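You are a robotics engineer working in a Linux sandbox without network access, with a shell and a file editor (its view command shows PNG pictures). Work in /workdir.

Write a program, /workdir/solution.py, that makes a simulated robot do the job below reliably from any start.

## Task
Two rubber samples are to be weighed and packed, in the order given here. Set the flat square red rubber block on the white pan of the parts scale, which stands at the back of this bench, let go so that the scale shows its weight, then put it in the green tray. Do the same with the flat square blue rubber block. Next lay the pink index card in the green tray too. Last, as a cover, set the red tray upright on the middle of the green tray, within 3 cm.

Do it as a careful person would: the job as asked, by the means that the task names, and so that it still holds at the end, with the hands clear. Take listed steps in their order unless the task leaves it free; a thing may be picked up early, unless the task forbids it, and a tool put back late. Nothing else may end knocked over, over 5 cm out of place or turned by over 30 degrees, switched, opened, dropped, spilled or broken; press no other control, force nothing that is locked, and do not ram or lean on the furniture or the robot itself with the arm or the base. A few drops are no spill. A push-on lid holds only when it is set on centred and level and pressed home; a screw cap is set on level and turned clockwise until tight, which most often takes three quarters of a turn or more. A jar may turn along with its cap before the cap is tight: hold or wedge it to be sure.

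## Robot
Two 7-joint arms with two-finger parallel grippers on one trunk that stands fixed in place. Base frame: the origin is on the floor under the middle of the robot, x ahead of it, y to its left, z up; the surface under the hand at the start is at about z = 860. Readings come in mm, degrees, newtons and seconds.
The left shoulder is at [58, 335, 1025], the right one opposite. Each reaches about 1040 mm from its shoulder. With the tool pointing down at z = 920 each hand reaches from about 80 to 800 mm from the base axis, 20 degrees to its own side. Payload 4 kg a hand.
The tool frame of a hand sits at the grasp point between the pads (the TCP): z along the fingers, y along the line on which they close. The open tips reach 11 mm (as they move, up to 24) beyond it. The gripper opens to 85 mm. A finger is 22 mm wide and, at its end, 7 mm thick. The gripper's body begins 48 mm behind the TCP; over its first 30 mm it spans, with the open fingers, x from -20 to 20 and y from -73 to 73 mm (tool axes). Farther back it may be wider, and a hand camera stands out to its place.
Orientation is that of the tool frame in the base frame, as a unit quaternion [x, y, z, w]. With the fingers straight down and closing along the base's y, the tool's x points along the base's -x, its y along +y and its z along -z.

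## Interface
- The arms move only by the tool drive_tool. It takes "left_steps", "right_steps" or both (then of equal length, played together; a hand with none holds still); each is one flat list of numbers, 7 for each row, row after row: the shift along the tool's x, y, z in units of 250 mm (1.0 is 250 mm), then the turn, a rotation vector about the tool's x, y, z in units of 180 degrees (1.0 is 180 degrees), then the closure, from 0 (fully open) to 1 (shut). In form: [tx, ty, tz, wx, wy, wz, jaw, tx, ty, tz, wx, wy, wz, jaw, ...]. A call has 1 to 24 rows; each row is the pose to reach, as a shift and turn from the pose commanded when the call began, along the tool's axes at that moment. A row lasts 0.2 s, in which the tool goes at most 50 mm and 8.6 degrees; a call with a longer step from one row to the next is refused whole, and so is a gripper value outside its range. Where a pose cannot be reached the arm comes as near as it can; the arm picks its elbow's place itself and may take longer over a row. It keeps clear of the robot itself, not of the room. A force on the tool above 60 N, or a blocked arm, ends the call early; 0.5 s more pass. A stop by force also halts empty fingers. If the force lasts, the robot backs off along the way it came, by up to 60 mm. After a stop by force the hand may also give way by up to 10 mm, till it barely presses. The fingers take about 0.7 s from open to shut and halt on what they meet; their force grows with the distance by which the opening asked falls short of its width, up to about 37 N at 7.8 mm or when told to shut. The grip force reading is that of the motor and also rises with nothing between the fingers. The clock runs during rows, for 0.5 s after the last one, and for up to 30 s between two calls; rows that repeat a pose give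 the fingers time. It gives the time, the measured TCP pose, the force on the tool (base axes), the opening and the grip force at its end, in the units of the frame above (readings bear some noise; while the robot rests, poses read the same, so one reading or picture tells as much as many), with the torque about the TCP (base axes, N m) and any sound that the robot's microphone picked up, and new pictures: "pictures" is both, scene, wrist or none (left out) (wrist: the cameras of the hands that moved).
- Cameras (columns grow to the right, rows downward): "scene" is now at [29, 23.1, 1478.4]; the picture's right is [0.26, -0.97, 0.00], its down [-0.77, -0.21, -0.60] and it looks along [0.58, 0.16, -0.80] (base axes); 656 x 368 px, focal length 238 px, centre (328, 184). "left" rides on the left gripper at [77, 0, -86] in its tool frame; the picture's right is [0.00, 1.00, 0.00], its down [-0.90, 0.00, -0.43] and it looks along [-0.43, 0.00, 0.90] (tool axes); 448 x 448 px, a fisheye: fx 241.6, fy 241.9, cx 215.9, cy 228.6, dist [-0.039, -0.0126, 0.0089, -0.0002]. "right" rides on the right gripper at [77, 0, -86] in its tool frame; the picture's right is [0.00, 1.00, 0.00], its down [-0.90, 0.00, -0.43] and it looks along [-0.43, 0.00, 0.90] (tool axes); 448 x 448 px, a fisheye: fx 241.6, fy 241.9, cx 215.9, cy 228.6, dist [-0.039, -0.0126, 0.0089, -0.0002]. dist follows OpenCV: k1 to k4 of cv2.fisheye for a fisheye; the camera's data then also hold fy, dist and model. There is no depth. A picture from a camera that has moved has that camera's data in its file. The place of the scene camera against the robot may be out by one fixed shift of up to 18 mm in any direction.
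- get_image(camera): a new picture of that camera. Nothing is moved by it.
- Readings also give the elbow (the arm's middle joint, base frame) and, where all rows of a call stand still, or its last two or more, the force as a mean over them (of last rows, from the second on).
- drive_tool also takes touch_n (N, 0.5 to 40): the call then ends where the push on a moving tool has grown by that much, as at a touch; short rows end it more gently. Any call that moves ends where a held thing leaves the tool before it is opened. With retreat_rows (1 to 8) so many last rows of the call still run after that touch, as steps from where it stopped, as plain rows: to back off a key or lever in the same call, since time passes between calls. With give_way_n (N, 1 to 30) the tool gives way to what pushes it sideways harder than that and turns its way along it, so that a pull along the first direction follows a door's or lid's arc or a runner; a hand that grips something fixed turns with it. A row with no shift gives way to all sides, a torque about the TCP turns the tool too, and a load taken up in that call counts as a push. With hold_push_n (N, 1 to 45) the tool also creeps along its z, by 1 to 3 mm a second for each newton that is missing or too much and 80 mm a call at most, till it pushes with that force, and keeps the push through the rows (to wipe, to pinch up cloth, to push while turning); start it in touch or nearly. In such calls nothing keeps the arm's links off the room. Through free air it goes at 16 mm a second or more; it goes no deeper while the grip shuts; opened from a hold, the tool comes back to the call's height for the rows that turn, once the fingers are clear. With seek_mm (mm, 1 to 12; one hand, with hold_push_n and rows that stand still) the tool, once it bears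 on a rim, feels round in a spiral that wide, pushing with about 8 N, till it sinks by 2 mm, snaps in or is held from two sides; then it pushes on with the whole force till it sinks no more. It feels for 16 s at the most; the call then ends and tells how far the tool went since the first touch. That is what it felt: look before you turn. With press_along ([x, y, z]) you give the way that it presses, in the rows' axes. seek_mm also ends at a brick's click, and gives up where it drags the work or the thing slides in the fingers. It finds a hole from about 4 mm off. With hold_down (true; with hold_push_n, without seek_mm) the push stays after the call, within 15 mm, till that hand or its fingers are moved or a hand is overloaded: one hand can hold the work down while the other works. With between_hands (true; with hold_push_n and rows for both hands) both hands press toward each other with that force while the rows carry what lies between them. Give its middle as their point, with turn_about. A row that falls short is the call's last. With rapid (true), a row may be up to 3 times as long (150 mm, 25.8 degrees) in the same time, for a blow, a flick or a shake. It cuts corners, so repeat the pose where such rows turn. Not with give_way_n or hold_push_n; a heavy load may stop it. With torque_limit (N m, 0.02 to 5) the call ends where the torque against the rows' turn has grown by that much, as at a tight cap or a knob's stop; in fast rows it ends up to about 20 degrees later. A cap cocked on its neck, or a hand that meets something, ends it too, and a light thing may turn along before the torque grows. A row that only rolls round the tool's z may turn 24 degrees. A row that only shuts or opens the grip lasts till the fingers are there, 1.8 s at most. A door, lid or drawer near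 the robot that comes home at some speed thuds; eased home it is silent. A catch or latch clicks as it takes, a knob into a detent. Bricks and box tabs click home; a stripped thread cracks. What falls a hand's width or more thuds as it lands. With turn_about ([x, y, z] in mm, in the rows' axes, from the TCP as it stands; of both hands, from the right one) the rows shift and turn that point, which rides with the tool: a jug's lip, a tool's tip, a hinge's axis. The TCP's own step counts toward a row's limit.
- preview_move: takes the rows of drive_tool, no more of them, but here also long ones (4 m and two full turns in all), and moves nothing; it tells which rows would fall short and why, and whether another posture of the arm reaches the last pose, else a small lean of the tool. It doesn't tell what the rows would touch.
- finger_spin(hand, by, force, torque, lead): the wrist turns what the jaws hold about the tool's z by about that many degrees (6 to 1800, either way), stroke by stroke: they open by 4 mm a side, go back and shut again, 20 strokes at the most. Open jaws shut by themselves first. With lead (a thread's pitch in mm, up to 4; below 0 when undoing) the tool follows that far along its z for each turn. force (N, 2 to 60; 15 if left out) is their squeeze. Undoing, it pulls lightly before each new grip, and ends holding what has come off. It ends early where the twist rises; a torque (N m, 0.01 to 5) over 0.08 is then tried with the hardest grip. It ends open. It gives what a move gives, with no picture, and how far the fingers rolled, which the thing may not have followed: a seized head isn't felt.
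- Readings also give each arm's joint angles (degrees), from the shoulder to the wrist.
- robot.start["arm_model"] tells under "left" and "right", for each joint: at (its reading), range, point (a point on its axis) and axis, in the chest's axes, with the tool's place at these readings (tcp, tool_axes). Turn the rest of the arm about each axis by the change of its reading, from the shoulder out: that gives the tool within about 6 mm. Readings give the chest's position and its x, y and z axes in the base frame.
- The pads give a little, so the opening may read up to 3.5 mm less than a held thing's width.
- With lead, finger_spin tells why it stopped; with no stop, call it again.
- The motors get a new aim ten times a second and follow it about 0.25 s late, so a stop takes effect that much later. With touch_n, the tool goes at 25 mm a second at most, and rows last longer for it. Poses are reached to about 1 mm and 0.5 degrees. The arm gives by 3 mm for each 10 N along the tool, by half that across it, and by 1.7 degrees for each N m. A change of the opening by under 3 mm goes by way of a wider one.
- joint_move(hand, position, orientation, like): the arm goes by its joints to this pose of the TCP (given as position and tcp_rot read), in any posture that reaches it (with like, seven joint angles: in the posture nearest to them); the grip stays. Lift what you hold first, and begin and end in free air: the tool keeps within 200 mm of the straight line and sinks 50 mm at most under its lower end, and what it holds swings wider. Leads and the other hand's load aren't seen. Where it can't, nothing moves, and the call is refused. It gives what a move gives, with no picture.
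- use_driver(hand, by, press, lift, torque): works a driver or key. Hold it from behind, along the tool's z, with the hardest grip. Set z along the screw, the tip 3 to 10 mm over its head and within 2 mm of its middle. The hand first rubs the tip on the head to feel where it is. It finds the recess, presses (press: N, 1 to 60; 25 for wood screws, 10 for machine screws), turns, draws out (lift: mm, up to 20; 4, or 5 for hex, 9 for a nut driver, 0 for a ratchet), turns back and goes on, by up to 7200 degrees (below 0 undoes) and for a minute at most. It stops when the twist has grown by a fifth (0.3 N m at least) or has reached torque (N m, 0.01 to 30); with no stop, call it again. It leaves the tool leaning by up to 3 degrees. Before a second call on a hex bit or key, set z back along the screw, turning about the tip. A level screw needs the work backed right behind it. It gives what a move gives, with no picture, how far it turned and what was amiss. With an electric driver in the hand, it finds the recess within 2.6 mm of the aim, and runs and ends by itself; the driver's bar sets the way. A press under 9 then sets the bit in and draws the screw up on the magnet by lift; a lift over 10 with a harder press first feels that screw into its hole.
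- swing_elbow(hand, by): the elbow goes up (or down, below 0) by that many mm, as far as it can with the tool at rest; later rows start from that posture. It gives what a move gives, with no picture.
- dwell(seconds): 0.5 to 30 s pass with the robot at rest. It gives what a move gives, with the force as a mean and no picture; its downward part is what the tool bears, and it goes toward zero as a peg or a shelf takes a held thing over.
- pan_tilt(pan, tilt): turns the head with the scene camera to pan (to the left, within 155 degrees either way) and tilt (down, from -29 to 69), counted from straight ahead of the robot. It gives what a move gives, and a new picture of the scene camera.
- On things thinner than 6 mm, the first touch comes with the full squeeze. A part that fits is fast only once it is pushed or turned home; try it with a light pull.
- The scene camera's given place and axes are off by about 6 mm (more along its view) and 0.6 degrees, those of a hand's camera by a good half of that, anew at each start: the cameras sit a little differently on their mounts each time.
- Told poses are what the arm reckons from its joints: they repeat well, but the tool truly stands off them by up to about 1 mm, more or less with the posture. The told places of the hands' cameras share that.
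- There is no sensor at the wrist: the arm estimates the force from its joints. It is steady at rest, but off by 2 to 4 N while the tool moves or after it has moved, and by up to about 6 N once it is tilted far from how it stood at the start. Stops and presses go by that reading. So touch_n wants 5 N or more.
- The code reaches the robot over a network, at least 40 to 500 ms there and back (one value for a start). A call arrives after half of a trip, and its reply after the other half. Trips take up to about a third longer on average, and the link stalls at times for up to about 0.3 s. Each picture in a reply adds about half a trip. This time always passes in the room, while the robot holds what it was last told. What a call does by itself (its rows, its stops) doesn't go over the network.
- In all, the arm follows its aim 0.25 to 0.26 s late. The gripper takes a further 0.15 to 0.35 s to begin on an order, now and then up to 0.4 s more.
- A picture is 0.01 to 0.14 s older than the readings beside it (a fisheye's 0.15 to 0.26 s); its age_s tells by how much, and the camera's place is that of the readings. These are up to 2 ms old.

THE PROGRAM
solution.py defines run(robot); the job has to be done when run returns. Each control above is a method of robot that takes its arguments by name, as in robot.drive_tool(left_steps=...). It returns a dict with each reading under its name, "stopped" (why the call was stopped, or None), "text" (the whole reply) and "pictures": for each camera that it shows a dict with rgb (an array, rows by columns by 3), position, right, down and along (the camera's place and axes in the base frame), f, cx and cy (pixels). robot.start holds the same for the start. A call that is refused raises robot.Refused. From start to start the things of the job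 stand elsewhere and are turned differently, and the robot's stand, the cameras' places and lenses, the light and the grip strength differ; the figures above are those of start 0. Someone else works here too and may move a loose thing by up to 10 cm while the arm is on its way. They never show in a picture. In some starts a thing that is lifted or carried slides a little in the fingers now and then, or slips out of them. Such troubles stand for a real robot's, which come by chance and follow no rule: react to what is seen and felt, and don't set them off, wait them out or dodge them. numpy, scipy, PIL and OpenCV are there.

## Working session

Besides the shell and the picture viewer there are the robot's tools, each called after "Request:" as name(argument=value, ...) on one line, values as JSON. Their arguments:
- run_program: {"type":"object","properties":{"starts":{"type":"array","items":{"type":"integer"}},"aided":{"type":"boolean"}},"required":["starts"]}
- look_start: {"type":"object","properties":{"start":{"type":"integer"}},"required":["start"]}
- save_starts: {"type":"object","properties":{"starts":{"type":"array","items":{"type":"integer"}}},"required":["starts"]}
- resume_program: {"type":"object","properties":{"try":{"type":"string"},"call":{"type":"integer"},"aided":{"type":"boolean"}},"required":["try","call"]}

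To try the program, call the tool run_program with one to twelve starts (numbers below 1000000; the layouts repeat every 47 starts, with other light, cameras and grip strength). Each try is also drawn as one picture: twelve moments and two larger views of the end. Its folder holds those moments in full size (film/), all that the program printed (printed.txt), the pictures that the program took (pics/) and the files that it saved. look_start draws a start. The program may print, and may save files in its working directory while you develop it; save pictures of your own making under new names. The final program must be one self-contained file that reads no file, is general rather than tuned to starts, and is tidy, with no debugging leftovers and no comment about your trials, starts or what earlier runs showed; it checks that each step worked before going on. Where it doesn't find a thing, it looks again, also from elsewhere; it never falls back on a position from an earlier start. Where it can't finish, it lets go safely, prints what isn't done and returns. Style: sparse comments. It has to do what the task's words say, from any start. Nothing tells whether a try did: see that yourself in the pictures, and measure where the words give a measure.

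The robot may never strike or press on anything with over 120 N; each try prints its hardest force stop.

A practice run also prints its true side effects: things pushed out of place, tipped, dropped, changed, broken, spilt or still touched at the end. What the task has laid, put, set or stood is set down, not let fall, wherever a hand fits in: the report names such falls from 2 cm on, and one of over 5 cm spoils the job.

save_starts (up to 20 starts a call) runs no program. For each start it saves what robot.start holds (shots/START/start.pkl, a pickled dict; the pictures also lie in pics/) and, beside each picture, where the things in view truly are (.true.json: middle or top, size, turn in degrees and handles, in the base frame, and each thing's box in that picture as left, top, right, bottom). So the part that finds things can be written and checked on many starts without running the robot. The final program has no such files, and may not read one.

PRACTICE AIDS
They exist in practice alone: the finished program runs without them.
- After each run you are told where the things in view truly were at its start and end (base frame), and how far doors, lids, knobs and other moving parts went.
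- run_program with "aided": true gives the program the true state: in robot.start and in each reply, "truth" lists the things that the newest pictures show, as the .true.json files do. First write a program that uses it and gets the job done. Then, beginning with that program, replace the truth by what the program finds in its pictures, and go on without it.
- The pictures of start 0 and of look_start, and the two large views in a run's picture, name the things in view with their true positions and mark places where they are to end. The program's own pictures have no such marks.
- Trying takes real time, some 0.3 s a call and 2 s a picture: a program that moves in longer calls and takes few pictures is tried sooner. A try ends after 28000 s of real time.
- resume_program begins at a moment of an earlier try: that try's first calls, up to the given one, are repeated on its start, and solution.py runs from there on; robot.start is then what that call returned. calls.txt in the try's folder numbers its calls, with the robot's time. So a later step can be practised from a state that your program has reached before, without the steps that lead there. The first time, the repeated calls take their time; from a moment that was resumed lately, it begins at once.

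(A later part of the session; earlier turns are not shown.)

View /workdir/dev/m.png

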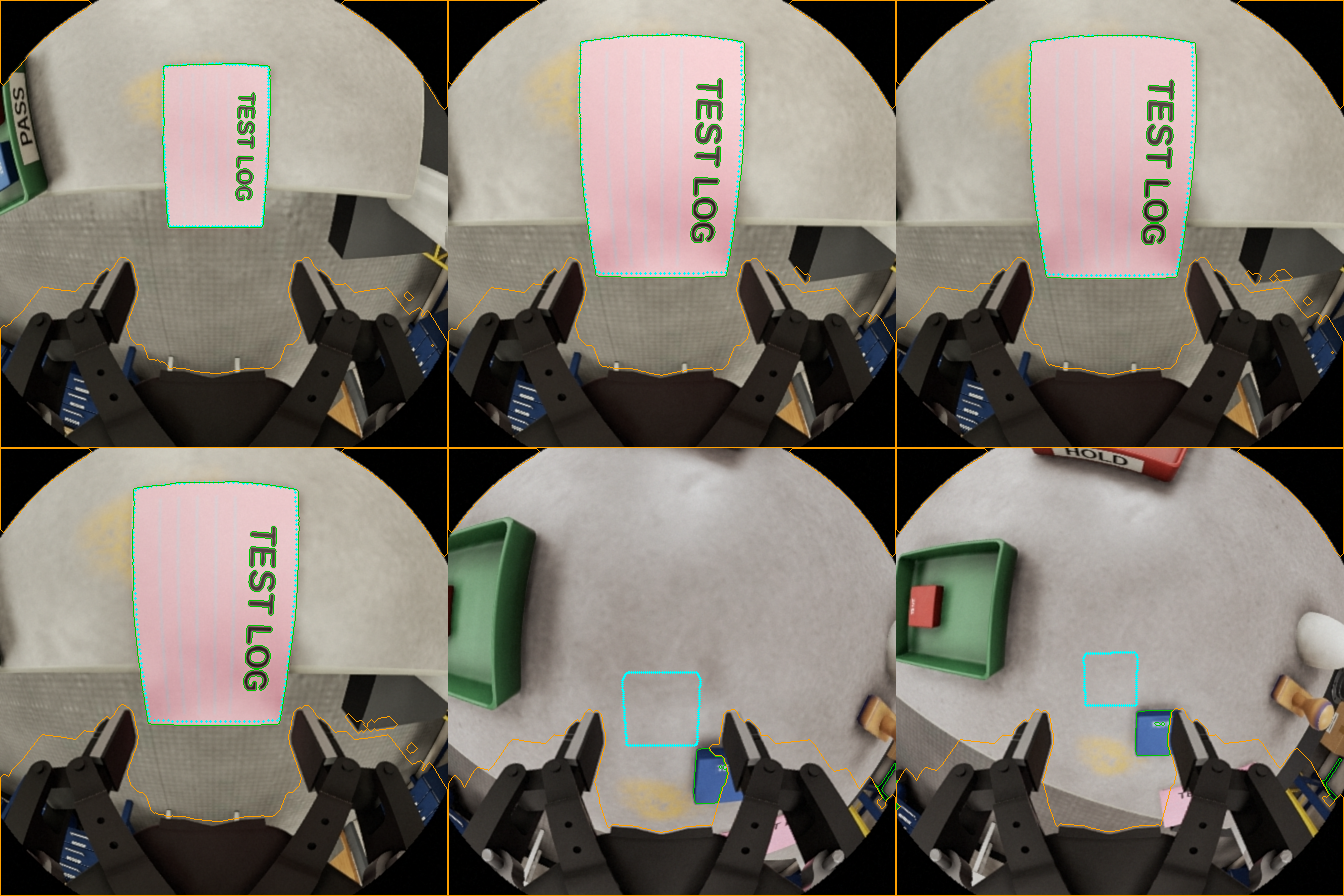

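```bash
cd /workdir && wc -l dev/p*.py && cat dev/p0_head.py dev/p1_see.py
```

```text
  135 dev/p0_head.py
  452 dev/p1_see.py
  120 dev/p2_search.py
  125 dev/p3_arm.py
  246 dev/p4_plan.py
  587 dev/p5_job.py
 1665 total
"""Weighs two rubber blocks, packs them and an index card in the green tray, and covers it with the red tray.

Lengths are mm, angles degrees, and poses 4 x 4 matrices in the base frame. The left hand does the work.
"""
import collections
import contextlib
import functools
import itertools
import math

import cv2
import numpy as np
from scipy import ndimage
from scipy.spatial.transform import Rotation

BENCH = 860.0
SHOULDER = np.array([60.0, 335.0, 1025.0])
WRIST_TO_TCP = 309.5
NEAREST, FARTHEST = 250.0, 728.0
FULL_OPENING = 85.0
WALL = 4.0
UP = np.array([0.0, 0.0, 1.0])


class Setback(Exception):
    """A step went wrong in a way that a fresh look and another attempt may cure."""


class OutOfReach(Setback):
    """The fingers cannot get at a thing as it lies."""


# ---------------------------------------------------------------- geometry

def pose(position=(0, 0, 0), yaw=0.0, turn=None):
    T = np.eye(4)
    T[:3, :3] = Rotation.from_rotvec((0, 0, yaw) if turn is None else turn, degrees=True).as_matrix()
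    T[:3, 3] = position
    return T


def shifted(T, by):
    T = T.copy()
    T[..., :3, 3] += by
    return T


def apply(T, points):
    return points @ np.swapaxes(T[..., :3, :3], -1, -2) + (T[:3, 3] if T.ndim == 2 else T[..., None, :3, 3])


def inverse(T):
    return np.linalg.inv(T)


def norm(v):
    return np.linalg.norm(v, axis=-1)


def yaw_of(T):
    return np.degrees(np.arctan2(T[..., 1, 0], T[..., 0, 0]))


def tilt_of(T):
    return np.degrees(np.arccos(np.clip(np.abs(T[..., 2, 2]), 0, 1)))


def upward(across):
    """The direction nearest to straight up that is square to the given one."""
    up = UP - across[2] * across
    return up / norm(up)


def wrap(angle, period=360.0):
    return (angle + period / 2) % period - period / 2


def difference(A, B):
    """Distance and angle between two poses."""
    return norm(A[:3, 3] - B[:3, 3]), math.degrees(Rotation.from_matrix(A[:3, :3].T @ B[:3, :3]).magnitude())


def leaning(lean):
    """The rotation that swings a downward axis by |lean| toward the horizontal direction of lean."""
    lean = np.asarray(lean, float)
    axis = np.stack([lean[..., 1], -lean[..., 0], np.zeros(lean.shape[:-1])], -1)
    return Rotation.from_rotvec(axis.reshape(-1, 3), degrees=True).as_matrix().reshape(lean.shape[:-1] + (3, 3))


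def tool_pose(q):
    """Tool pose from (x, y, z, heading, lean x, lean y); at heading 0 the camera is on the robot's side."""
    q = np.asarray(q, float)
    c, s = np.cos(np.radians(q[..., 3])), np.sin(np.radians(q[..., 3]))
    T = np.zeros(q.shape[:-1] + (4, 4))
    T[..., 0, 0], T[..., 0, 1], T[..., 1, 0], T[..., 1, 1], T[..., 2, 2], T[..., 3, 3] = -c, -s, -s, c, -1, 1
    T[..., :3, :3] = leaning(q[..., 4:]) @ T[..., :3, :3]
    T[..., :3, 3] = q[..., :3]
    return T


def wrist_offset(T):
    return T[..., :3, 3] - WRIST_TO_TCP * T[..., :3, 2] - SHOULDER


def azimuth(T):
    offset = wrist_offset(T)
    return np.degrees(np.arctan2(offset[..., 1], offset[..., 0]))


def tool_coordinates(T, near=None):
    """Inverse of tool_pose. The heading is the one within the last joint's travel, or the one nearest to near."""
    z = T[..., :3, 2]
    flat = np.maximum(norm(z[..., :2]), 1e-9)
    lean = z[..., :2] * (np.degrees(np.arctan2(flat, -z[..., 2])) / flat)[..., None]
    level = leaning(-lean) @ T[..., :3, :3]
    near = azimuth(T) + 180 if near is None else near
    heading = near + wrap(yaw_of(level) + 180 - near)
    return np.concatenate([T[..., :3, 3], np.asarray(heading)[..., None], lean], -1)


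def within_reach(T, farthest=FARTHEST):
    """The poses, leant outward about the TCP just as far as the arm needs to reach them."""
    T = np.array(T)
    stack = T.reshape(-1, 4, 4)
    for _ in range(30):
        offset = wrist_offset(stack)
        excess = norm(offset) - farthest
        over = (excess > 0) & (tilt_of(stack) < 64)
        if not over.any():
            break
        lean = offset[over, :2] * (np.minimum(excess[over] / 5.5 + 0.1, 5) / norm(offset[over, :2]))[:, None]
        stack[over, :3, :3] = leaning(lean) @ stack[over, :3, :3]
    return T


# ---------------------------------------------------------------- shapes

def box_corners(low, high):
    return np.array(list(itertools.product(*zip(low, high))), float)


def box_points(low, high, spacing):
    """Points spread over the surface of a box."""
    axes = [np.linspace(a, b, 1 + math.ceil((b - a) / spacing)) for a, b in zip(low, high)]
    points = np.stack(np.meshgrid(*axes), -1).reshape(-1, 3)
    return points[(np.isclose(points, low) | np.isclose(points, high)).any(1)]


def box_distance(points, low, high):
    beyond = np.maximum(np.asarray(low) - points, points - np.asarray(high))
    return norm(np.maximum(beyond, 0)) + np.minimum(beyond.max(-1), 0)


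def tip_reach(opening):
    """How far the fingertips stand out beyond the TCP."""
    return math.sqrt(57.15 ** 2 - (opening / 2 - 5) ** 2) - 32.1


def finger_boxes(opening):
    """Boxes round one finger and its linkage, in the tool's frame."""
    y, z = opening / 2, tip_reach(opening)
    return [((-11, y, z - 14), (11, y + 7.5, z)),
            ((-11, y, z - 26), (11, y + 11, z - 14)),
            ((-13, y, z - 38), (13, y + 16, z - 26)),
            ((-18, y * 0.8, z - 60), (18, y + 31, z - 38)),
            ((-20, 0, -100), (20, 62 + y / 4, z - 60))]


def hand_boxes(opening):
    finger = finger_boxes(opening)
    mirrored = [((a[0], -b[1], a[2]), (b[0], -a[1], b[2])) for a, b in finger]
    palm, camera, wrist = ((-36, -40, -150), (36, 40, -66)), ((35, -24, -130), (102, 24, -68)), \
        ((-47, -47, -300), (82, 47, -150))
    return finger + mirrored + [palm, camera, wrist]


class Thing:
    """A box-shaped part of the job. Its frame sits in the middle of its underside, x along its length."""

    def __init__(self, name, colour, size, corner=0.0, wall=0.0):
        self.name, self.colour, self.size, self.wall = name, colour, np.array(size, float), wall
        self.low, self.high = self.size * (-0.5, -0.5, 0), self.size * (0.5, 0.5, 1)
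        self.middle = self.size * (0, 0, 0.5)
        self.period = 90.0 if size[0] == size[1] else 180.0
        angles = np.radians(np.arange(4)[:, None] * 90 + (np.array([0, 45, 90]) if corner else 45)).ravel()
        signs = np.repeat([[1, 1], [-1, 1], [-1, -1], [1, -1]], len(angles) // 4, 0)
        ring = signs * (self.high[:2] - corner) + corner * np.column_stack([np.cos(angles), np.sin(angles)])
        foot = 3.5 if size[2] > 5 else 0  # the lowest part of a side is lost in its own shadow
        self.vertices = np.array([[x, y, z] for z in (foot, size[2]) for x, y in ring])
        self.points = box_points(self.low, self.high, 16)
        self.pose = self.last_spot = None
        self.views = []  # the views in which a search found it

    @property
    def level(self):
        return self.pose[2, 2] > 0.999

    def flipped(self, T):
        return T @ pose(self.size * UP, turn=(180, 0, 0))

    def lies_within(self, frame, half_size):
        return (np.abs(apply(inverse(frame) @ self.pose, self.vertices)[:, :2]) < half_size).all()

    def distance(self, points):
        local = apply(inverse(self.pose), points)
        distance = box_distance(local, self.low, self.high)
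        if self.wall:
            hollow = box_distance(local, self.low + self.wall, self.high + (-self.wall, -self.wall, 500))
            distance = np.maximum(distance, -hollow)
        return distance


# ---------------------------------------------------------------- seeing

HUES = {"red": (-18, 16, 0.24), "blue": (200, 240, 0.26), "green": (95, 175, 0.14), "yellow": (44, 78, 0.12)}
GLARE = 228  # the bench's brightness from which on pale things begin to burn out
CHANNEL_MIXES = {"red": (1, -0.5, -0.5), "blue": (-0.7, -0.3, 1), "green": (-0.6, 1, -0.4), "pink": (0.9, -1, 0.7)}


def small_motion(x):
    return pose(x[:3], turn=x[3:])


class View:
    """A picture and its camera. Colours are scaled so that the bench is (1, 1, 1)."""

    def __init__(self, picture, correction, tool=None, opening=FULL_OPENING):
        self.picture, self.correction = picture, correction
        self.told = np.eye(4)
        self.told[:3] = np.column_stack([picture[k] for k in ("right", "down", "along", "position")])
        self.told[:3, :3] = Rotation.from_matrix(self.told[:3, :3]).as_matrix()
        self.focal = np.array([picture["f"], picture.get("fy", picture["f"])])
        self.centre = np.array([picture["cx"], picture["cy"]])
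        self.distortion = picture.get("dist")
        self.raw = np.asarray(picture["rgb"], np.float32)
        self.shape = self.raw.shape[:2]
        self.blocked = self.blind_parts(tool, opening)
        self.white = self.bench_colour()
        self.glaring = self.white[1] > GLARE
        self.image = self.raw / self.white
        self.hsv = cv2.cvtColor(cv2.GaussianBlur(self.image, (0, 0), 0.8), cv2.COLOR_RGB2HSV)
        self.masks = {}

    @property
    def camera(self):
        return self.told @ small_motion(self.correction)

    def project(self, points, camera=None):
        camera = self.camera if camera is None else camera
        local = (points - camera[:3, 3]) @ camera[:3, :3]
        off_axis = np.maximum(norm(local[..., :2]), 1e-9)
        angle = np.minimum(np.arctan2(off_axis, local[..., 2]), 1.45)
        radius = np.tan(angle) if self.distortion is None else self.distort(angle)
        return local[..., :2] * (radius / off_axis)[..., None] * self.focal + self.centre

    def distort(self, angle):
        return angle * (1 + sum(k * angle ** (2 * i + 2) for i, k in enumerate(self.distortion)))

    def on_plane(self, pixels, height):
        """Where the rays through the pixels meet a level plane."""
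        offset = (np.asarray(pixels, float) - self.centre) / self.focal
        radius = np.maximum(norm(offset), 1e-9)
        angles = np.linspace(0, 1.45, 300)
        angle = np.arctan(radius) if self.distortion is None else np.interp(radius, self.distort(angles), angles)
        rays = np.concatenate([offset * (np.sin(angle) / radius)[..., None], np.cos(angle)[..., None]], -1)
        camera = self.camera
        rays = rays @ camera[:3, :3].T
        return camera[:3, 3] + rays * ((height - camera[2, 3]) / np.minimum(rays[..., 2], -0.02))[..., None]

    def sample(self, layer, pixels, outside=0, smooth=False):
        return ndimage.map_coordinates(layer, [pixels[..., 1], pixels[..., 0]], order=int(smooth), cval=outside)

    def pixels_per_mm(self, point):
        return self.focal[0] / norm(point - self.camera[:3, 3])

    def silhouette(self, points):
        mask = np.zeros(self.shape, np.uint8)
        cv2.fillConvexPoly(mask, cv2.convexHull(self.project(points).round().astype(np.int32)), 1)
        return mask > 0

    def blind_parts(self, tool, opening):
        blocked = np.zeros(self.shape, bool)
        if self.distortion is not None:
            blocked |= ndimage.binary_opening(self.raw.max(2) < 14, iterations=3)
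        if tool is not None and self.distortion is None:
            for box in hand_boxes(opening):
                blocked |= self.silhouette(apply(tool, box_corners(*box)))
        elif tool is not None:
            hand, window = np.zeros((2, *self.shape), bool)
            for low, high in hand_boxes(opening)[:-2]:
                cuts = np.linspace(low[1], high[1], 5)
                for a, b in zip(cuts, cuts[1:]):
                    part = hand if a * b or high[2] < -62 or opening < 60 else window
                    part |= self.silhouette(apply(tool, box_corners((low[0], a, low[2]), (high[0], b, high[2]))))
            smooth = cv2.GaussianBlur(self.raw, (0, 0), 1)
            black = (self.raw.max(2) < 75) & (smooth[..., 1] < 1.15 * smooth[..., ::2].max(2) + 4)
            black = ndimage.binary_closing(ndimage.binary_opening(black), iterations=3)
            blocked |= ndimage.binary_erosion(hand, iterations=8, border_value=1)
            blocked |= ndimage.binary_dilation(hand | window, iterations=10) & black
        return ndimage.binary_dilation(blocked, iterations=3)

    def hide(self, thing, T):
        """Marks what a held thing covers as blind."""
        covered = np.zeros(self.shape, np.uint8)
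        cv2.fillPoly(covered, [outline(self, thing, T)[1].round().astype(np.int32)], 1)
        self.blocked |= ndimage.binary_dilation(covered, iterations=4)
        self.masks = {}

    def hide_arm(self, joints):
        for a, b in zip(joints, joints[1:]):
            for point in np.linspace(a, b, 10):
                self.blocked |= self.silhouette(point + box_corners((-42,) * 3, (42,) * 3))

    def washes_out(self, thing):
        return self.glaring and thing.colour == "pink"

    def bench_colour(self):
        pixels = np.stack(np.meshgrid(np.arange(0, self.shape[1], 3), np.arange(0, self.shape[0], 3)), -1)
        spots, colours = self.on_plane(pixels, BENCH), self.raw[::3, ::3]
        grey = (np.ptp(colours, axis=-1) < 0.22 * colours.max(-1)) & (colours.max(-1) > 70) & ~self.blocked[::3, ::3]
        near = grey & (np.abs(spots[..., 0] - 650) < 450) & (np.abs(spots[..., 1] - 70) < 230)
        colours = colours[near if near.sum() > 300 else grey]
        if len(colours) < 50:
            return np.full(3, 200, np.float32)
        brightness = colours.sum(1)
        colours = colours[brightness > 0.72 * np.percentile(brightness, 75)]
        greenish = colours[:, 1] / colours.sum(1)
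        return np.median(colours[greenish >= np.percentile(greenish, 35)], 0).astype(np.float32)

    def mask(self, colour):
        if colour not in self.masks:
            hue, saturation, value = np.moveaxis(self.hsv, 2, 0)
            if colour == "pink":
                red, green, blue = np.moveaxis(cv2.GaussianBlur(self.image, (0, 0), 1.0), 2, 0)
                magenta = (np.minimum(red, blue) - green > 0.022) & (value > 0.85)
                glaring = (np.maximum(red, blue) - green > 0.04) & (green > 1.0) & (self.raw.max(2) > 245) \
                    & (blue - green > -0.03)
                mask = (magenta | glaring) & (saturation < 0.34)
            else:
                lowest, highest, least = HUES[colour]
                mask = ((hue - lowest) % 360 < highest - lowest) & (saturation > least) & (saturation * value > 0.04)
            self.masks[colour] = (mask & ~self.blocked).astype(np.uint8)
        return self.masks[colour]

    def share_without(self, thing):
        """How much of the place where a thing should show is seen to lack its colour."""
        coloured = ndimage.binary_dilation(self.mask(thing.colour), iterations=2)
        return self.sample(~self.blocked & ~coloured, self.project(apply(thing.pose, thing.points))).mean()

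    def blobs(self, colour, least_pixels=8):
        mask = self.mask(colour)
        if colour == "pink":
            mask = cv2.morphologyEx(mask, cv2.MORPH_OPEN, np.ones((3, 3), np.uint8))
        mask = cv2.morphologyEx(mask, cv2.MORPH_CLOSE, np.ones((3, 3), np.uint8))
        contours, _ = cv2.findContours(mask, cv2.RETR_EXTERNAL, cv2.CHAIN_APPROX_NONE)
        return [c[:, 0].astype(float) for c in contours if cv2.contourArea(c) >= least_pixels]


def outline(view, thing, T):
    """Points on the thing's silhouette (in its own frame), their pixels, and outward normals in the picture."""
    origin, corners = view.camera[:3, 3], apply(T, thing.vertices)
    ahead = ((corners - origin) / norm(corners - origin)[:, None]).mean(0)
    across = np.linalg.svd(ahead[None])[2][1:]
    flat = (corners - origin) @ across.T / np.maximum((corners - origin) @ ahead, 1)[:, None]
    first = cv2.convexHull((flat * 1000).astype(np.float32), returnPoints=False)[:, 0]
    second = np.roll(first, -1)
    lengths = norm(view.project(corners[first]) - view.project(corners[second]))
    ends = np.concatenate([[0], np.cumsum(lengths + 1e-6)])
    count = int(np.clip(ends[-1] / 2, 24, 160))
    along = (np.arange(count) + 0.5) / count * ends[-1]
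    edge = np.searchsorted(ends, along) - 1
    direction = thing.vertices[second[edge]] - thing.vertices[first[edge]]
    points = thing.vertices[first[edge]] + direction * ((along - ends[edge]) / np.diff(ends)[edge])[:, None]
    pixels = view.project(apply(T, points))
    tangents = view.project(apply(T, points + 0.01 * direction)) - pixels
    normals = tangents[:, ::-1] * (1, -1) / np.maximum(norm(tangents), 1e-9)[:, None]
    normals *= np.sign(((pixels - pixels.mean(0)) * normals).sum())
    return points, pixels, normals


class Edges:
    """Where the border of the thing's colour really runs, near its silhouette at the pose T."""

    def __init__(self, view, thing, T, span):
        points, pixels, normals = outline(view, thing, T)
        scale = view.pixels_per_mm(T[:3, 3])
        reach = max(2.5, span * scale)
        steps = np.arange(-round(2 * reach) - 6, round(2 * reach) + 7) / 2
        lines = pixels[:, None] + steps[:, None] * normals[:, None]
        inside = view.sample(view.mask(thing.colour), lines) > 0
        blocked = view.sample(view.blocked.astype(np.uint8), lines, outside=1) > 0
        profile = view.sample(view.image @ np.float32(CHANNEL_MIXES[thing.colour]), lines, smooth=True)
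        fall = -ndimage.gaussian_filter1d(profile, 1.5, axis=1, order=1)
        border = (inside[:, :-12] | inside[:, 2:-10]) & ~inside[:, 12:] & ~blocked[:, 12:] & ~blocked[:, :-12]
        score = border * fall[:, 6:-6] * np.exp(-0.5 * (steps[6:-6] / reach) ** 2)
        row, at = np.arange(len(points)), score.argmax(1) + 6
        before, peak, after = fall[row, at - 1], fall[row, at], fall[row, at + 1]
        offset = steps[at] + np.clip((after - before) / np.maximum(4 * (2 * peak - before - after), 1e-6), -0.5, 0.5)
        found = score.max(1) > 0.004
        middle = len(steps) // 2
        self.view, self.total = view, len(points)
        self.visible = (~blocked[:, middle - 6:middle + 7].any(1) | found).sum()
        self.tolerance = 0.9 + 0.7 * scale
        self.points, self.normals = points[found], normals[found]
        self.pixels = (pixels + offset[:, None] * normals)[found]
        self.weights = np.where(self.points[:, 2] > thing.size[2] - 2.5, 1, 0.45)

    def errors(self, T, camera=None):
        offsets = self.view.project(apply(T, self.points), camera) - self.pixels
        return (offsets * self.normals).sum(1) * self.weights


def solve(errors, x, sigma, width, rounds=4):
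    """Robust least squares with a zero-mean prior of spread sigma. Returns the solution and its spread."""
    x, free = np.array(x, float), np.flatnonzero(sigma)
    prior, steps = np.diag(1 / np.asarray(sigma, float)[free] ** 2), 0.01 * np.eye(len(x))[free]
    for _ in range(rounds):
        e = errors(x)
        J = np.column_stack([(errors(x + step) - e) / 0.01 for step in steps])
        weighted = J.T / (1 + (e / width) ** 2) / width ** 2
        covariance = np.linalg.inv(weighted @ J + prior)
        x[free] -= covariance @ (weighted @ e + prior @ x[free])
    spread = np.zeros(len(x))
    spread[free] = np.sqrt(np.diag(covariance))
    return x, spread


FLAT = (60, 60, 0, 0, 0, 40)


class Sighting:
    """The thing's model fitted to the views, from a guess; sigma is its freedom along and about the pivot's axes."""

    def __init__(self, views, thing, guess, sigma=FLAT, spans=(25, 12, 5, 3), pivot=None):
        pivot = pose(apply(guess, thing.middle)) if pivot is None else pivot
        local = inverse(pivot) @ guess

        def placed(x):
            return pivot @ small_motion(x) @ local

        x = np.zeros(6)
        for span in spans:
            self.edges = [Edges(view, thing, placed(x), span) for view in views]
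            width = max(0.8, span * views[-1].pixels_per_mm(pivot[:3, 3]) / 4)
            x, self.spread = solve(lambda x: np.concatenate([e.errors(placed(x)) for e in self.edges]), x, sigma, width)
        self.pose = placed(x)
        agreeing = sum((np.abs(e.errors(self.pose)) < e.tolerance).sum() for e in self.edges)
        visible = sum(e.visible for e in self.edges)
        self.support = agreeing / max(visible, 1)
        self.coverage = agreeing / sum(e.total for e in self.edges)
        self.score = self.support * self.coverage
        self.uncertainty = max(self.spread[:3].max(), math.radians(self.spread[3:].max()) * thing.size[0] / 2)

    def good(self, uncertainty=2.5, coverage=0.5):
        return self.support > 0.72 and self.coverage > coverage and self.uncertainty < uncertainty


def in_work_area(point):
    return 120 < point[0] < 1120 and -480 < point[1] < 420


def sightings(view, thing, height=BENCH):
    """Fits of the thing, lying flat at that height, to each blob of its colour; the best comes first."""
    found = []
    for contour in view.blobs(thing.colour):
        spots = view.on_plane(contour, height + thing.size[2] * 0.6)
        (x, y), sides, yaw = cv2.minAreaRect(spots[:, :2].astype(np.float32))
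        if not in_work_area((x, y)) or not 0.25 < np.prod(sides) / np.prod(thing.size[:2]) < 3.5:
            continue
        fits = [Sighting([view], thing, pose((x, y, height), yaw + turn))
                for turn in np.arange(0, thing.period, 45)]
        found.append(max(fits, key=lambda s: s.score))
    return sorted(found, key=lambda s: -s.score)


def calibrate(correction, seen):
    """The correction of a camera's mount that makes its (view, thing, pose) sightings agree best."""
    things = list(dict.fromkeys(thing for _, thing, _ in seen))
    centres = {t: np.median([T[:3, 3] for _, thing, T in seen if thing is t], 0) for t in things}
    seen = [(view, thing, T) for view, thing, T in seen if norm(T[:3, 3] - centres[thing]) < 16]
    if len(seen) < 4:
        return correction
    base = {thing: T for _, thing, T in seen}
    edges = [(thing, Edges(view, thing, T @ pose(yaw=turns * thing.period), 3)) for view, thing, T in seen
             for turns in [round(float(yaw_of(base[thing]) - yaw_of(T)) / thing.period)]]

    def errors(x):
        mount = small_motion(x[:6])
        poses = {thing: shifted(T @ pose(yaw=turn), (dx, dy, 0))
                 for (thing, T), (dx, dy, turn) in zip(base.items(), x[6:].reshape(-1, 3))}
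        return np.concatenate([e.errors(poses[thing], e.view.told @ mount) for thing, e in edges])

    x = np.concatenate([correction, np.zeros(3 * len(base))])
    for width in 6, 2, 0.8:
        x, _ = solve(errors, x, [2, 2, 2, 0.25, 0.25, 0.25] + [50, 50, 30] * len(base), width)
    return x[:6]


def align(views, things):
    """Corrects the mount of the views' camera so that things whose poses are known fall on their outlines."""
    correction = views[0].correction
    for span in (30, 15, 8, 5) if things else ():
        edges = [(thing, Edges(view, thing, thing.pose, span)) for view in views for thing in things]
        correction[:], _ = solve(
            lambda x: np.concatenate([e.errors(thing.pose, e.view.told @ small_motion(x)) for thing, e in edges]),
            correction, (12, 12, 12, 0.6, 0.6, 0.6), max(0.6, span / 12))


PAN_TOP, PAN_HALF = BENCH + 38, 83.0
BUTTON_HEIGHT, BUTTON_PITCH, TARE_TO_PAN = BENCH + 60, 53.0, (180.0, -68.0)
SCALE_BOXES = [((-90, -90, -38), (90, 90, 0)), ((-275, 50, -38), (-85, 90, 42)),
               ((-275, 10, -38), (-85, 50, 68)), ((-275, -90, -38), (-85, 10, 112))]


def find_pan(view):
    """Pose of the scale's pan from the row of controls beside it: blue button, yellow button, red switch."""
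    def spots(colour, height, widest):
        for contour in view.blobs(colour, 3):
            outline_on_panel = view.on_plane(contour, height)[:, :2].astype(np.float32)
            centre, radius = cv2.minEnclosingCircle(outline_on_panel)
            if 4 < radius < widest and in_work_area(centre):
                moments = cv2.moments(outline_on_panel)
                yield np.array([moments["m10"], moments["m01"]]) / moments["m00"]

    switches = list(spots("red", BUTTON_HEIGHT + 6, 24))
    for hold, tare in itertools.product(spots("blue", BUTTON_HEIGHT, 16), spots("yellow", BUTTON_HEIGHT, 16)):
        row = tare - hold
        if abs(norm(row) - BUTTON_PITCH) < 7 and any(norm(tare + row - s) < 18 for s in switches):
            return pose((*tare, PAN_TOP), math.degrees(math.atan2(row[1], row[0]))) @ pose((*TARE_TO_PAN, 0))
    return None


class Clutter:
    """Heights of whatever stands on the bench: space is free where views saw bare bench behind it."""

    CELL = 8.0
    CORNER = np.array([80.0, -520.0])
    EDGE_YS = np.arange(120, 500, 2.0)

    def __init__(self):
        xs, self.ys = (np.arange(n) * self.CELL + start for n, start in zip((135, 130), self.CORNER))
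        self.voxels = np.stack(np.meshgrid(xs, self.ys, BENCH + np.arange(5, 130, 10.0), indexing="ij"), -1)
        self.seen, self.bare = np.zeros((2, *self.voxels.shape[:3]), int)
        self.cleared = np.zeros(self.voxels.shape[:2], bool)
        self.edge_votes = np.zeros(len(self.EDGE_YS) - 1)

    @staticmethod
    def bare_pixels(view):
        slope = np.hypot(*np.gradient(np.log(cv2.GaussianBlur(view.image.mean(2), (0, 0), 1.1) + 0.05)))
        hue, saturation, value = np.moveaxis(view.hsv, 2, 0)
        stain = (hue > 44) & (hue < 70) & (value > 0.9)
        plain = (slope < 0.022) & ((saturation < 0.16) & (value > 0.62) & (value < 1.17) | stain) & ~view.blocked
        labels, count = ndimage.label(ndimage.binary_erosion(plain, iterations=3))
        rows, columns = np.nonzero(labels)
        distances = norm(view.on_plane(np.column_stack([columns, rows]), BENCH) - view.camera[:3, 3])
        areas = np.bincount(labels[rows, columns], (distances / view.focal[0]) ** 2, count + 1)
        return ndimage.binary_dilation((areas > 7000)[labels], iterations=4) & plain

    def add(self, view):
        pixels = view.project(self.voxels)
        self.bare += view.sample(self.bare_pixels(view), pixels)
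        self.seen += view.sample(~view.blocked & (view.hsv[..., 1] < 0.16) & (view.hsv[..., 2] > 0.85), pixels)

    def add_edge(self, view):
        """Collects evidence for where the light bench gives way to the darker floor on the left."""
        strip = np.stack(np.meshgrid(np.arange(280, 900, 8.0), self.EDGE_YS, [BENCH], indexing="ij"), -1)[:, :, 0]
        pixels = view.project(strip)
        usable = view.sample(~view.blocked & (view.hsv[..., 1] < 0.16), pixels) & (strip[..., 1] > view.camera[1, 3])
        falls = -np.diff(view.sample(view.hsv[..., 2], pixels, smooth=True), axis=1)
        self.edge_votes += (np.clip(falls, -0.1, 0.1) * (usable[:, 1:] & usable[:, :-1])).sum(0)

    @property
    def left_edge(self):
        return self.EDGE_YS[ndimage.gaussian_filter1d(self.edge_votes, 1).argmax()] + 1

    def heights(self):
        solid = self.bare <= 0.3 * self.seen
        footing = solid[:, :, 0] & solid[:, :, 1] & ~self.cleared & (self.ys < self.left_edge - 30)
        footing = ndimage.binary_opening(footing, np.ones((3, 3)))
        columns = ndimage.grey_closing(solid.astype(np.uint8), size=(1, 1, 3))
        return BENCH + ndimage.grey_opening(np.cumprod(columns, 2).sum(2) * 10.0 * footing, size=(2, 2))

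    def cells(self, points):
        cells = np.round((points[..., :2] - self.CORNER) / self.CELL).astype(int)
        return tuple(np.moveaxis(np.clip(cells, 0, np.array(self.cleared.shape) - 1), -1, 0))
```

```bash
cd /workdir && cat dev/p2_search.py dev/p3_arm.py
```

```text
# ---------------------------------------------------------------- things that lie anyhow

BOX_SIGNS = box_corners((-1, -1, -1), (1, 1, 1))
BOX_EDGES = np.array([(a, b) for a, b in itertools.combinations(range(8), 2) if b - a in (1, 2, 4) and not a & (b - a)])
EDGE_FACES = BOX_SIGNS[BOX_EDGES].mean(1)


class Chart:
    """A view redrawn from above at 1 px per mm round a spot, with the strength of its edges in each direction."""

    HALF, DIRECTIONS = 170, 12

    def __init__(self, view, thing, spot, lookalikes=()):
        self.thing, self.eye = thing, view.camera[:3, 3]
        self.origin = np.array([spot[0] - self.HALF, spot[1] - self.HALF, BENCH + 20])
        span = np.arange(2 * self.HALF + 1)
        pixels = view.project(self.origin + np.stack(np.meshgrid(span, span, [0]), -1)[:, :, 0]).astype(np.float32)
        self.blind = view.sample(view.blocked.astype(np.uint8), pixels, outside=1) > 0
        self.colour = ndimage.binary_dilation(view.sample(view.mask(thing.colour), pixels) > 0, iterations=2)
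        image = cv2.GaussianBlur(np.log(cv2.remap(view.image, pixels, None, cv2.INTER_LINEAR) + 0.15), (0, 0), 0.8)
        gy, gx = np.gradient(image, axis=(0, 1))
        known = self.blind.astype(np.uint8)
        for other in lookalikes:
            for low, high in (other.low, other.high), (other.low + other.wall, other.high - (other.wall, other.wall, 0)):
                for a, b in self.project(apply(other.pose, box_corners(low, high)))[BOX_EDGES].round().astype(int):
                    cv2.line(known, tuple(a.tolist()), tuple(b.tolist()), 1, 5)
        self.layers = []
        for angle in np.arange(self.DIRECTIONS) * np.pi / self.DIRECTIONS:
            across = norm(gy * math.cos(angle) - gx * math.sin(angle))
            along = norm(gx * math.cos(angle) + gy * math.sin(angle))
            sharp = np.maximum(across - along - 0.7 * cv2.GaussianBlur(across, (0, 0), 3), 0)
            self.layers.append(np.where(known, 0.15, sharp / (sharp + 0.03)).astype(np.float32))
        self.soften(0)

    def soften(self, slack):
        disc = cv2.getStructuringElement(cv2.MORPH_ELLIPSE, (2 * int(slack) + 1,) * 2)
        self.strength = np.array([cv2.GaussianBlur(cv2.dilate(layer, disc), (0, 0), 0.5 + slack * 0.7)
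                                  for layer in self.layers])

    def project(self, points):
        rays = points - self.eye
        scale = (self.origin[2] - self.eye[2]) / np.minimum(rays[..., 2:], -1)
        return self.eye[:2] - self.origin[:2] + rays[..., :2] * scale

    def index(self, spots):
        spots = np.clip(spots + 0.5, 0, 2 * self.HALF).astype(int)
        return spots[..., 1], spots[..., 0]

    def scores(self, middles, turns):
        """For each pose: how strong the visible edges are, times how well the colour fills the shape."""
        half = self.thing.size / 2
        corners = self.project(middles[:, None] + (BOX_SIGNS * half) @ np.swapaxes(turns, 1, 2))
        eye = np.einsum("ni,nij->nj", self.eye - middles, turns)
        facing = (eye[:, None] * EDGE_FACES > half).sum(-1)
        start, run = corners[:, BOX_EDGES[:, 0]], np.diff(corners[:, BOX_EDGES], axis=2)[:, :, 0]
        spots = start[:, :, None] + run[:, :, None] * np.linspace(0.1, 0.9, 5)[:, None]
        direction = np.round(np.arctan2(run[..., 1], run[..., 0]) * self.DIRECTIONS / np.pi).astype(int)
        weights = np.array([0, 1, 0.4, 0])[facing] * norm(run)
        strength = self.strength[(direction[..., None] % self.DIRECTIONS, *self.index(spots))].mean(-1)
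        inner = self.index(0.75 * spots[:, :, ::2] + 0.25 * corners.mean(1)[:, None, None])
        fill = (self.colour | self.blind)[inner].mean((1, 2))
        return (strength * weights).sum(1) / (weights.sum(1) + 1e-6) * fill ** 2


def refine(charts, middles, turns, slacks, rng):
    """Lets the best of many poses climb toward better agreement with the charts. Returns the winner and its score."""
    thing = charts[0].thing
    for slack in slacks:
        for chart in charts:
            chart.soften(slack)
        scores = np.mean([np.concatenate([chart.scores(m, t) for m, t in zip(np.array_split(middles, 10),
                                                                          np.array_split(turns, 10))])
                          for chart in charts], 0)
        best = np.argsort(-scores)[:int(12 + 40 * slack)]
        middles, turns, scores = middles[best], turns[best], scores[best]
        count, tries = len(best), int(60 / (1 + slack))
        for _ in range(6):
            noise = rng.normal(size=(count * tries, 6)) * (0.4 + slack * 0.7) * rng.uniform(0.3, 1.5, (count * tries, 1))
            moved = np.repeat(middles, tries, 0) + noise[:, :3]
            turned = Rotation.from_rotvec(noise[:, 3:] * 2.5 / thing.size[0]).as_matrix() @ np.repeat(turns, tries, 0)
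            trial = np.mean([chart.scores(moved, turned) for chart in charts], 0)
            pick = trial.reshape(count, tries).argmax(1) + np.arange(count) * tries
            better = trial[pick] > scores
            middles[better], turns[better], scores[better] = moved[pick][better], turned[pick][better], trial[pick][better]
    T = np.eye(4)
    T[:3, :3] = turns[scores.argmax()]
    return shifted(T, middles[scores.argmax()] - T[:3, :3] @ thing.middle), scores.max()


def search(charts, floor, rng, count=50000):
    """The pose of a thing, resting anyhow on floor(points), that best fits the charts; and its score."""
    thing, first = charts[0].thing, charts[0]
    span = np.arange(50, 2 * Chart.HALF - 50, 3)
    cells = (first.origin + np.stack(np.meshgrid(span, span, np.arange(-20, 45, 5)), -1)).reshape(-1, 3)
    spots = [chart.index(chart.project(cells)) for chart in charts]
    coloured = np.array([chart.colour[at] for chart, at in zip(charts, spots)])
    cells = cells[(coloured | [chart.blind[at] for chart, at in zip(charts, spots)]).all(0) & (coloured.sum(0) > 1)]
    if len(cells) == 0:
        return None, 0.0
    steepest = 90 if thing.size[0] < 50 else 60
    pitch = np.clip(rng.uniform(-0.6, 1.4 if steepest == 90 else 1, count), 0, 1) * steepest
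    angles = np.column_stack([rng.uniform(0, 360, count), pitch, rng.integers(0, 4, count) * 90.0])
    angles[::4, 2] = rng.uniform(0, 360, len(angles[::4]))
    turns = Rotation.from_euler("ZXZ", angles, degrees=True).as_matrix()
    middles = cells[rng.integers(0, len(cells), count)] + rng.uniform(-1.5, 1.5, (count, 3))
    resting = floor(middles) + np.abs(turns[:, 2]) @ thing.size / 2
    middles[:, 2] = np.where(rng.random(count) < 0.7, resting, np.maximum(resting, middles[:, 2]))
    return refine(charts, middles, turns, (4, 2, 1, 0), rng)


def label_contrast(views, block, T):
    """How much paler the palest spot of the block's upper face is than the face, in the view that shows it best."""
    face = apply(T, box_points((-15, -15, block.size[2]), (15, 15, block.size[2] + 0.01), 1.5))
    contrasts = []
    for view in views:
        ray, pixels = view.camera[:3, 3] - face.mean(0), view.project(face)
        saturation = view.sample(view.hsv[..., 1], pixels, smooth=True)
        if ray @ T[:3, 2] > 0.3 * norm(ray) and not view.sample(view.blocked, pixels, outside=1).any():
            contrasts.append((ray @ T[:3, 2] / norm(ray) ** 2, 1 - np.percentile(saturation, 2) / np.median(saturation)))
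    return max(contrasts, default=(0, 0))
# ---------------------------------------------------------------- motion

def measured_pose(reply, side):
    T = np.eye(4)
    T[:3, :3] = Rotation.from_quat(reply[side + "_tcp_rot"]).as_matrix()
    T[:3, 3] = reply[side + "_position"]
    return T


def rows_for(origin, poses, closure):
    steps = inverse(origin) @ np.asarray(poses)
    turns = Rotation.from_matrix(steps[:, :3, :3]).as_rotvec(degrees=True)
    for previous, turn in zip(turns, turns[1:]):
        if norm(turn - previous) > 180:
            turn *= 1 - 360 / norm(turn)
    return np.column_stack([steps[:, :3, 3] / 250, turns / 180, np.full(len(steps), closure)]).ravel().tolist()


def interpolate(a, b, step, turn=6.0):
    """Poses from tool coordinates a (left out) to b, in steps of at most step mm and turn degrees."""
    count = max(1, math.ceil(max(norm(b[:3] - a[:3]) / step, norm(b[3:] - a[3:]) / turn)))
    while True:
        poses = within_reach(tool_pose(np.linspace(a, b, count + 1)), FARTHEST + 3)
        if max(difference(A, B)[1] for A, B in zip(poses, poses[1:])) < 8:
            return poses[1:]
        count += 1 + count // 3


class Arm:
    def __init__(self, robot):
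        self.robot = robot
        self.reply = robot.start
        self.closure = float(np.clip(1 - self.opening / FULL_OPENING, 0, 1))
        self.heading = azimuth(self.pose) + 180 - self.reply["left_joint angles"][6]

    @property
    def pose(self):
        return measured_pose(self.reply, "left")

    @property
    def coordinates(self):
        return tool_coordinates(self.pose, self.heading)

    @property
    def opening(self):
        return self.reply["left_opening"]

    @property
    def joints(self):
        return SHOULDER, np.array(self.reply["left_elbow"]), SHOULDER + wrist_offset(self.pose)

    @property
    def wound_up(self):
        angles = self.reply["left_joint angles"]
        return abs(angles[0] + azimuth(self.pose)) > 85 or abs(angles[2]) > 110 or abs(angles[4]) > 120

    def swing_to(self, goal):
        """Goes by the joints to tool coordinates in free air, and arrives with the elbow up and the shoulder unwound."""
        T = tool_pose(goal)
        like = [-azimuth(T), 10, 0, 90, 0, 80, azimuth(T) + 180 - goal[3]]
        try:
            self.reply = self.robot.joint_move(hand="left", position=goal[:3].tolist(), like=[float(a) for a in like],
                                               orientation=Rotation.from_matrix(T[:3, :3]).as_quat().tolist())
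        except self.robot.Refused:
            return False
        self.heading = goal[3]
        return True

    def drive(self, rows, **options):
        try:
            self.reply = self.robot.drive_tool(left_steps=rows, **options)
        except self.robot.Refused as refusal:
            raise Setback(f"a move was refused ({refusal})")
        return self.reply["stopped"]

    def path(self, waypoints, step, turn=6.0):
        """Poses from here through the waypoints, which are poses or tool coordinates."""
        stops = [self.coordinates] + [tool_coordinates(w) if w.ndim == 2 else w for w in waypoints]
        return np.concatenate([interpolate(a, b, step, turn) for a, b in zip(stops, stops[1:])])

    def move(self, *waypoints, step=40.0, turn=6.0, **options):
        """Goes through the waypoints; returns why the arm stopped on the way, or None."""
        poses = self.path(waypoints, step, turn)
        poses = np.concatenate([poses, poses[-1:], poses[-1:]])
        for part in np.array_split(poses, math.ceil(len(poses) / 20)):
            stopped = self.drive(rows_for(self.pose, part, self.closure), **options)
            self.heading = tool_coordinates(self.pose, self.heading)[3]
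            if stopped:
                return stopped
            distance, angle = difference(self.pose, part[-1])
            if distance > 8 or angle > 4:
                return "out of reach"
        return None

    def can_follow(self, *waypoints):
        poses = self.path(waypoints, 60.0, 12.0)
        poses = poses[np.unique(np.linspace(0, len(poses) - 1, 24).round().astype(int))]
        try:
            return "fall short" not in self.robot.preview_move(left_steps=rows_for(self.pose, poses, self.closure))["text"]
        except self.robot.Refused:
            return False

    def wait(self):
        return self.drive([0, 0, 0, 0, 0, 0, self.closure] * 3)

    def set_opening(self, width):
        self.closure = float(np.clip(1 - width / FULL_OPENING, 0, 1))
        for _ in range(3):
            if not self.wait():
                break

    def picture(self):
        """The hand camera's picture, taken once the arm has settled."""
        self.drive([0, 0, 0, 0, 0, 0, self.closure], pictures="wrist")
        pictures = self.reply.get("pictures") or {}
        return pictures["left"] if "left" in pictures else self.robot.get_image(camera="left")["pictures"]["left"]

    def park_right_hand(self):
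        start = tool_coordinates(measured_pose(self.reply, "right"), near=0.0)
        raised = np.array([start[0], start[1], max(start[2], 1150.0), start[3], 0, 0])
        for a, b in (start, raised), (raised, np.array([300.0, -580.0, 1200.0, -90.0, 0, 0])):
            poses = tool_pose(np.linspace(a, b, 2 + int(max(norm(b[:3] - a[:3]) / 30, norm(b[3:] - a[3:]) / 6))))
            self.reply = self.robot.drive_tool(right_steps=rows_for(poses[0], poses[1:25], 0.0))
```

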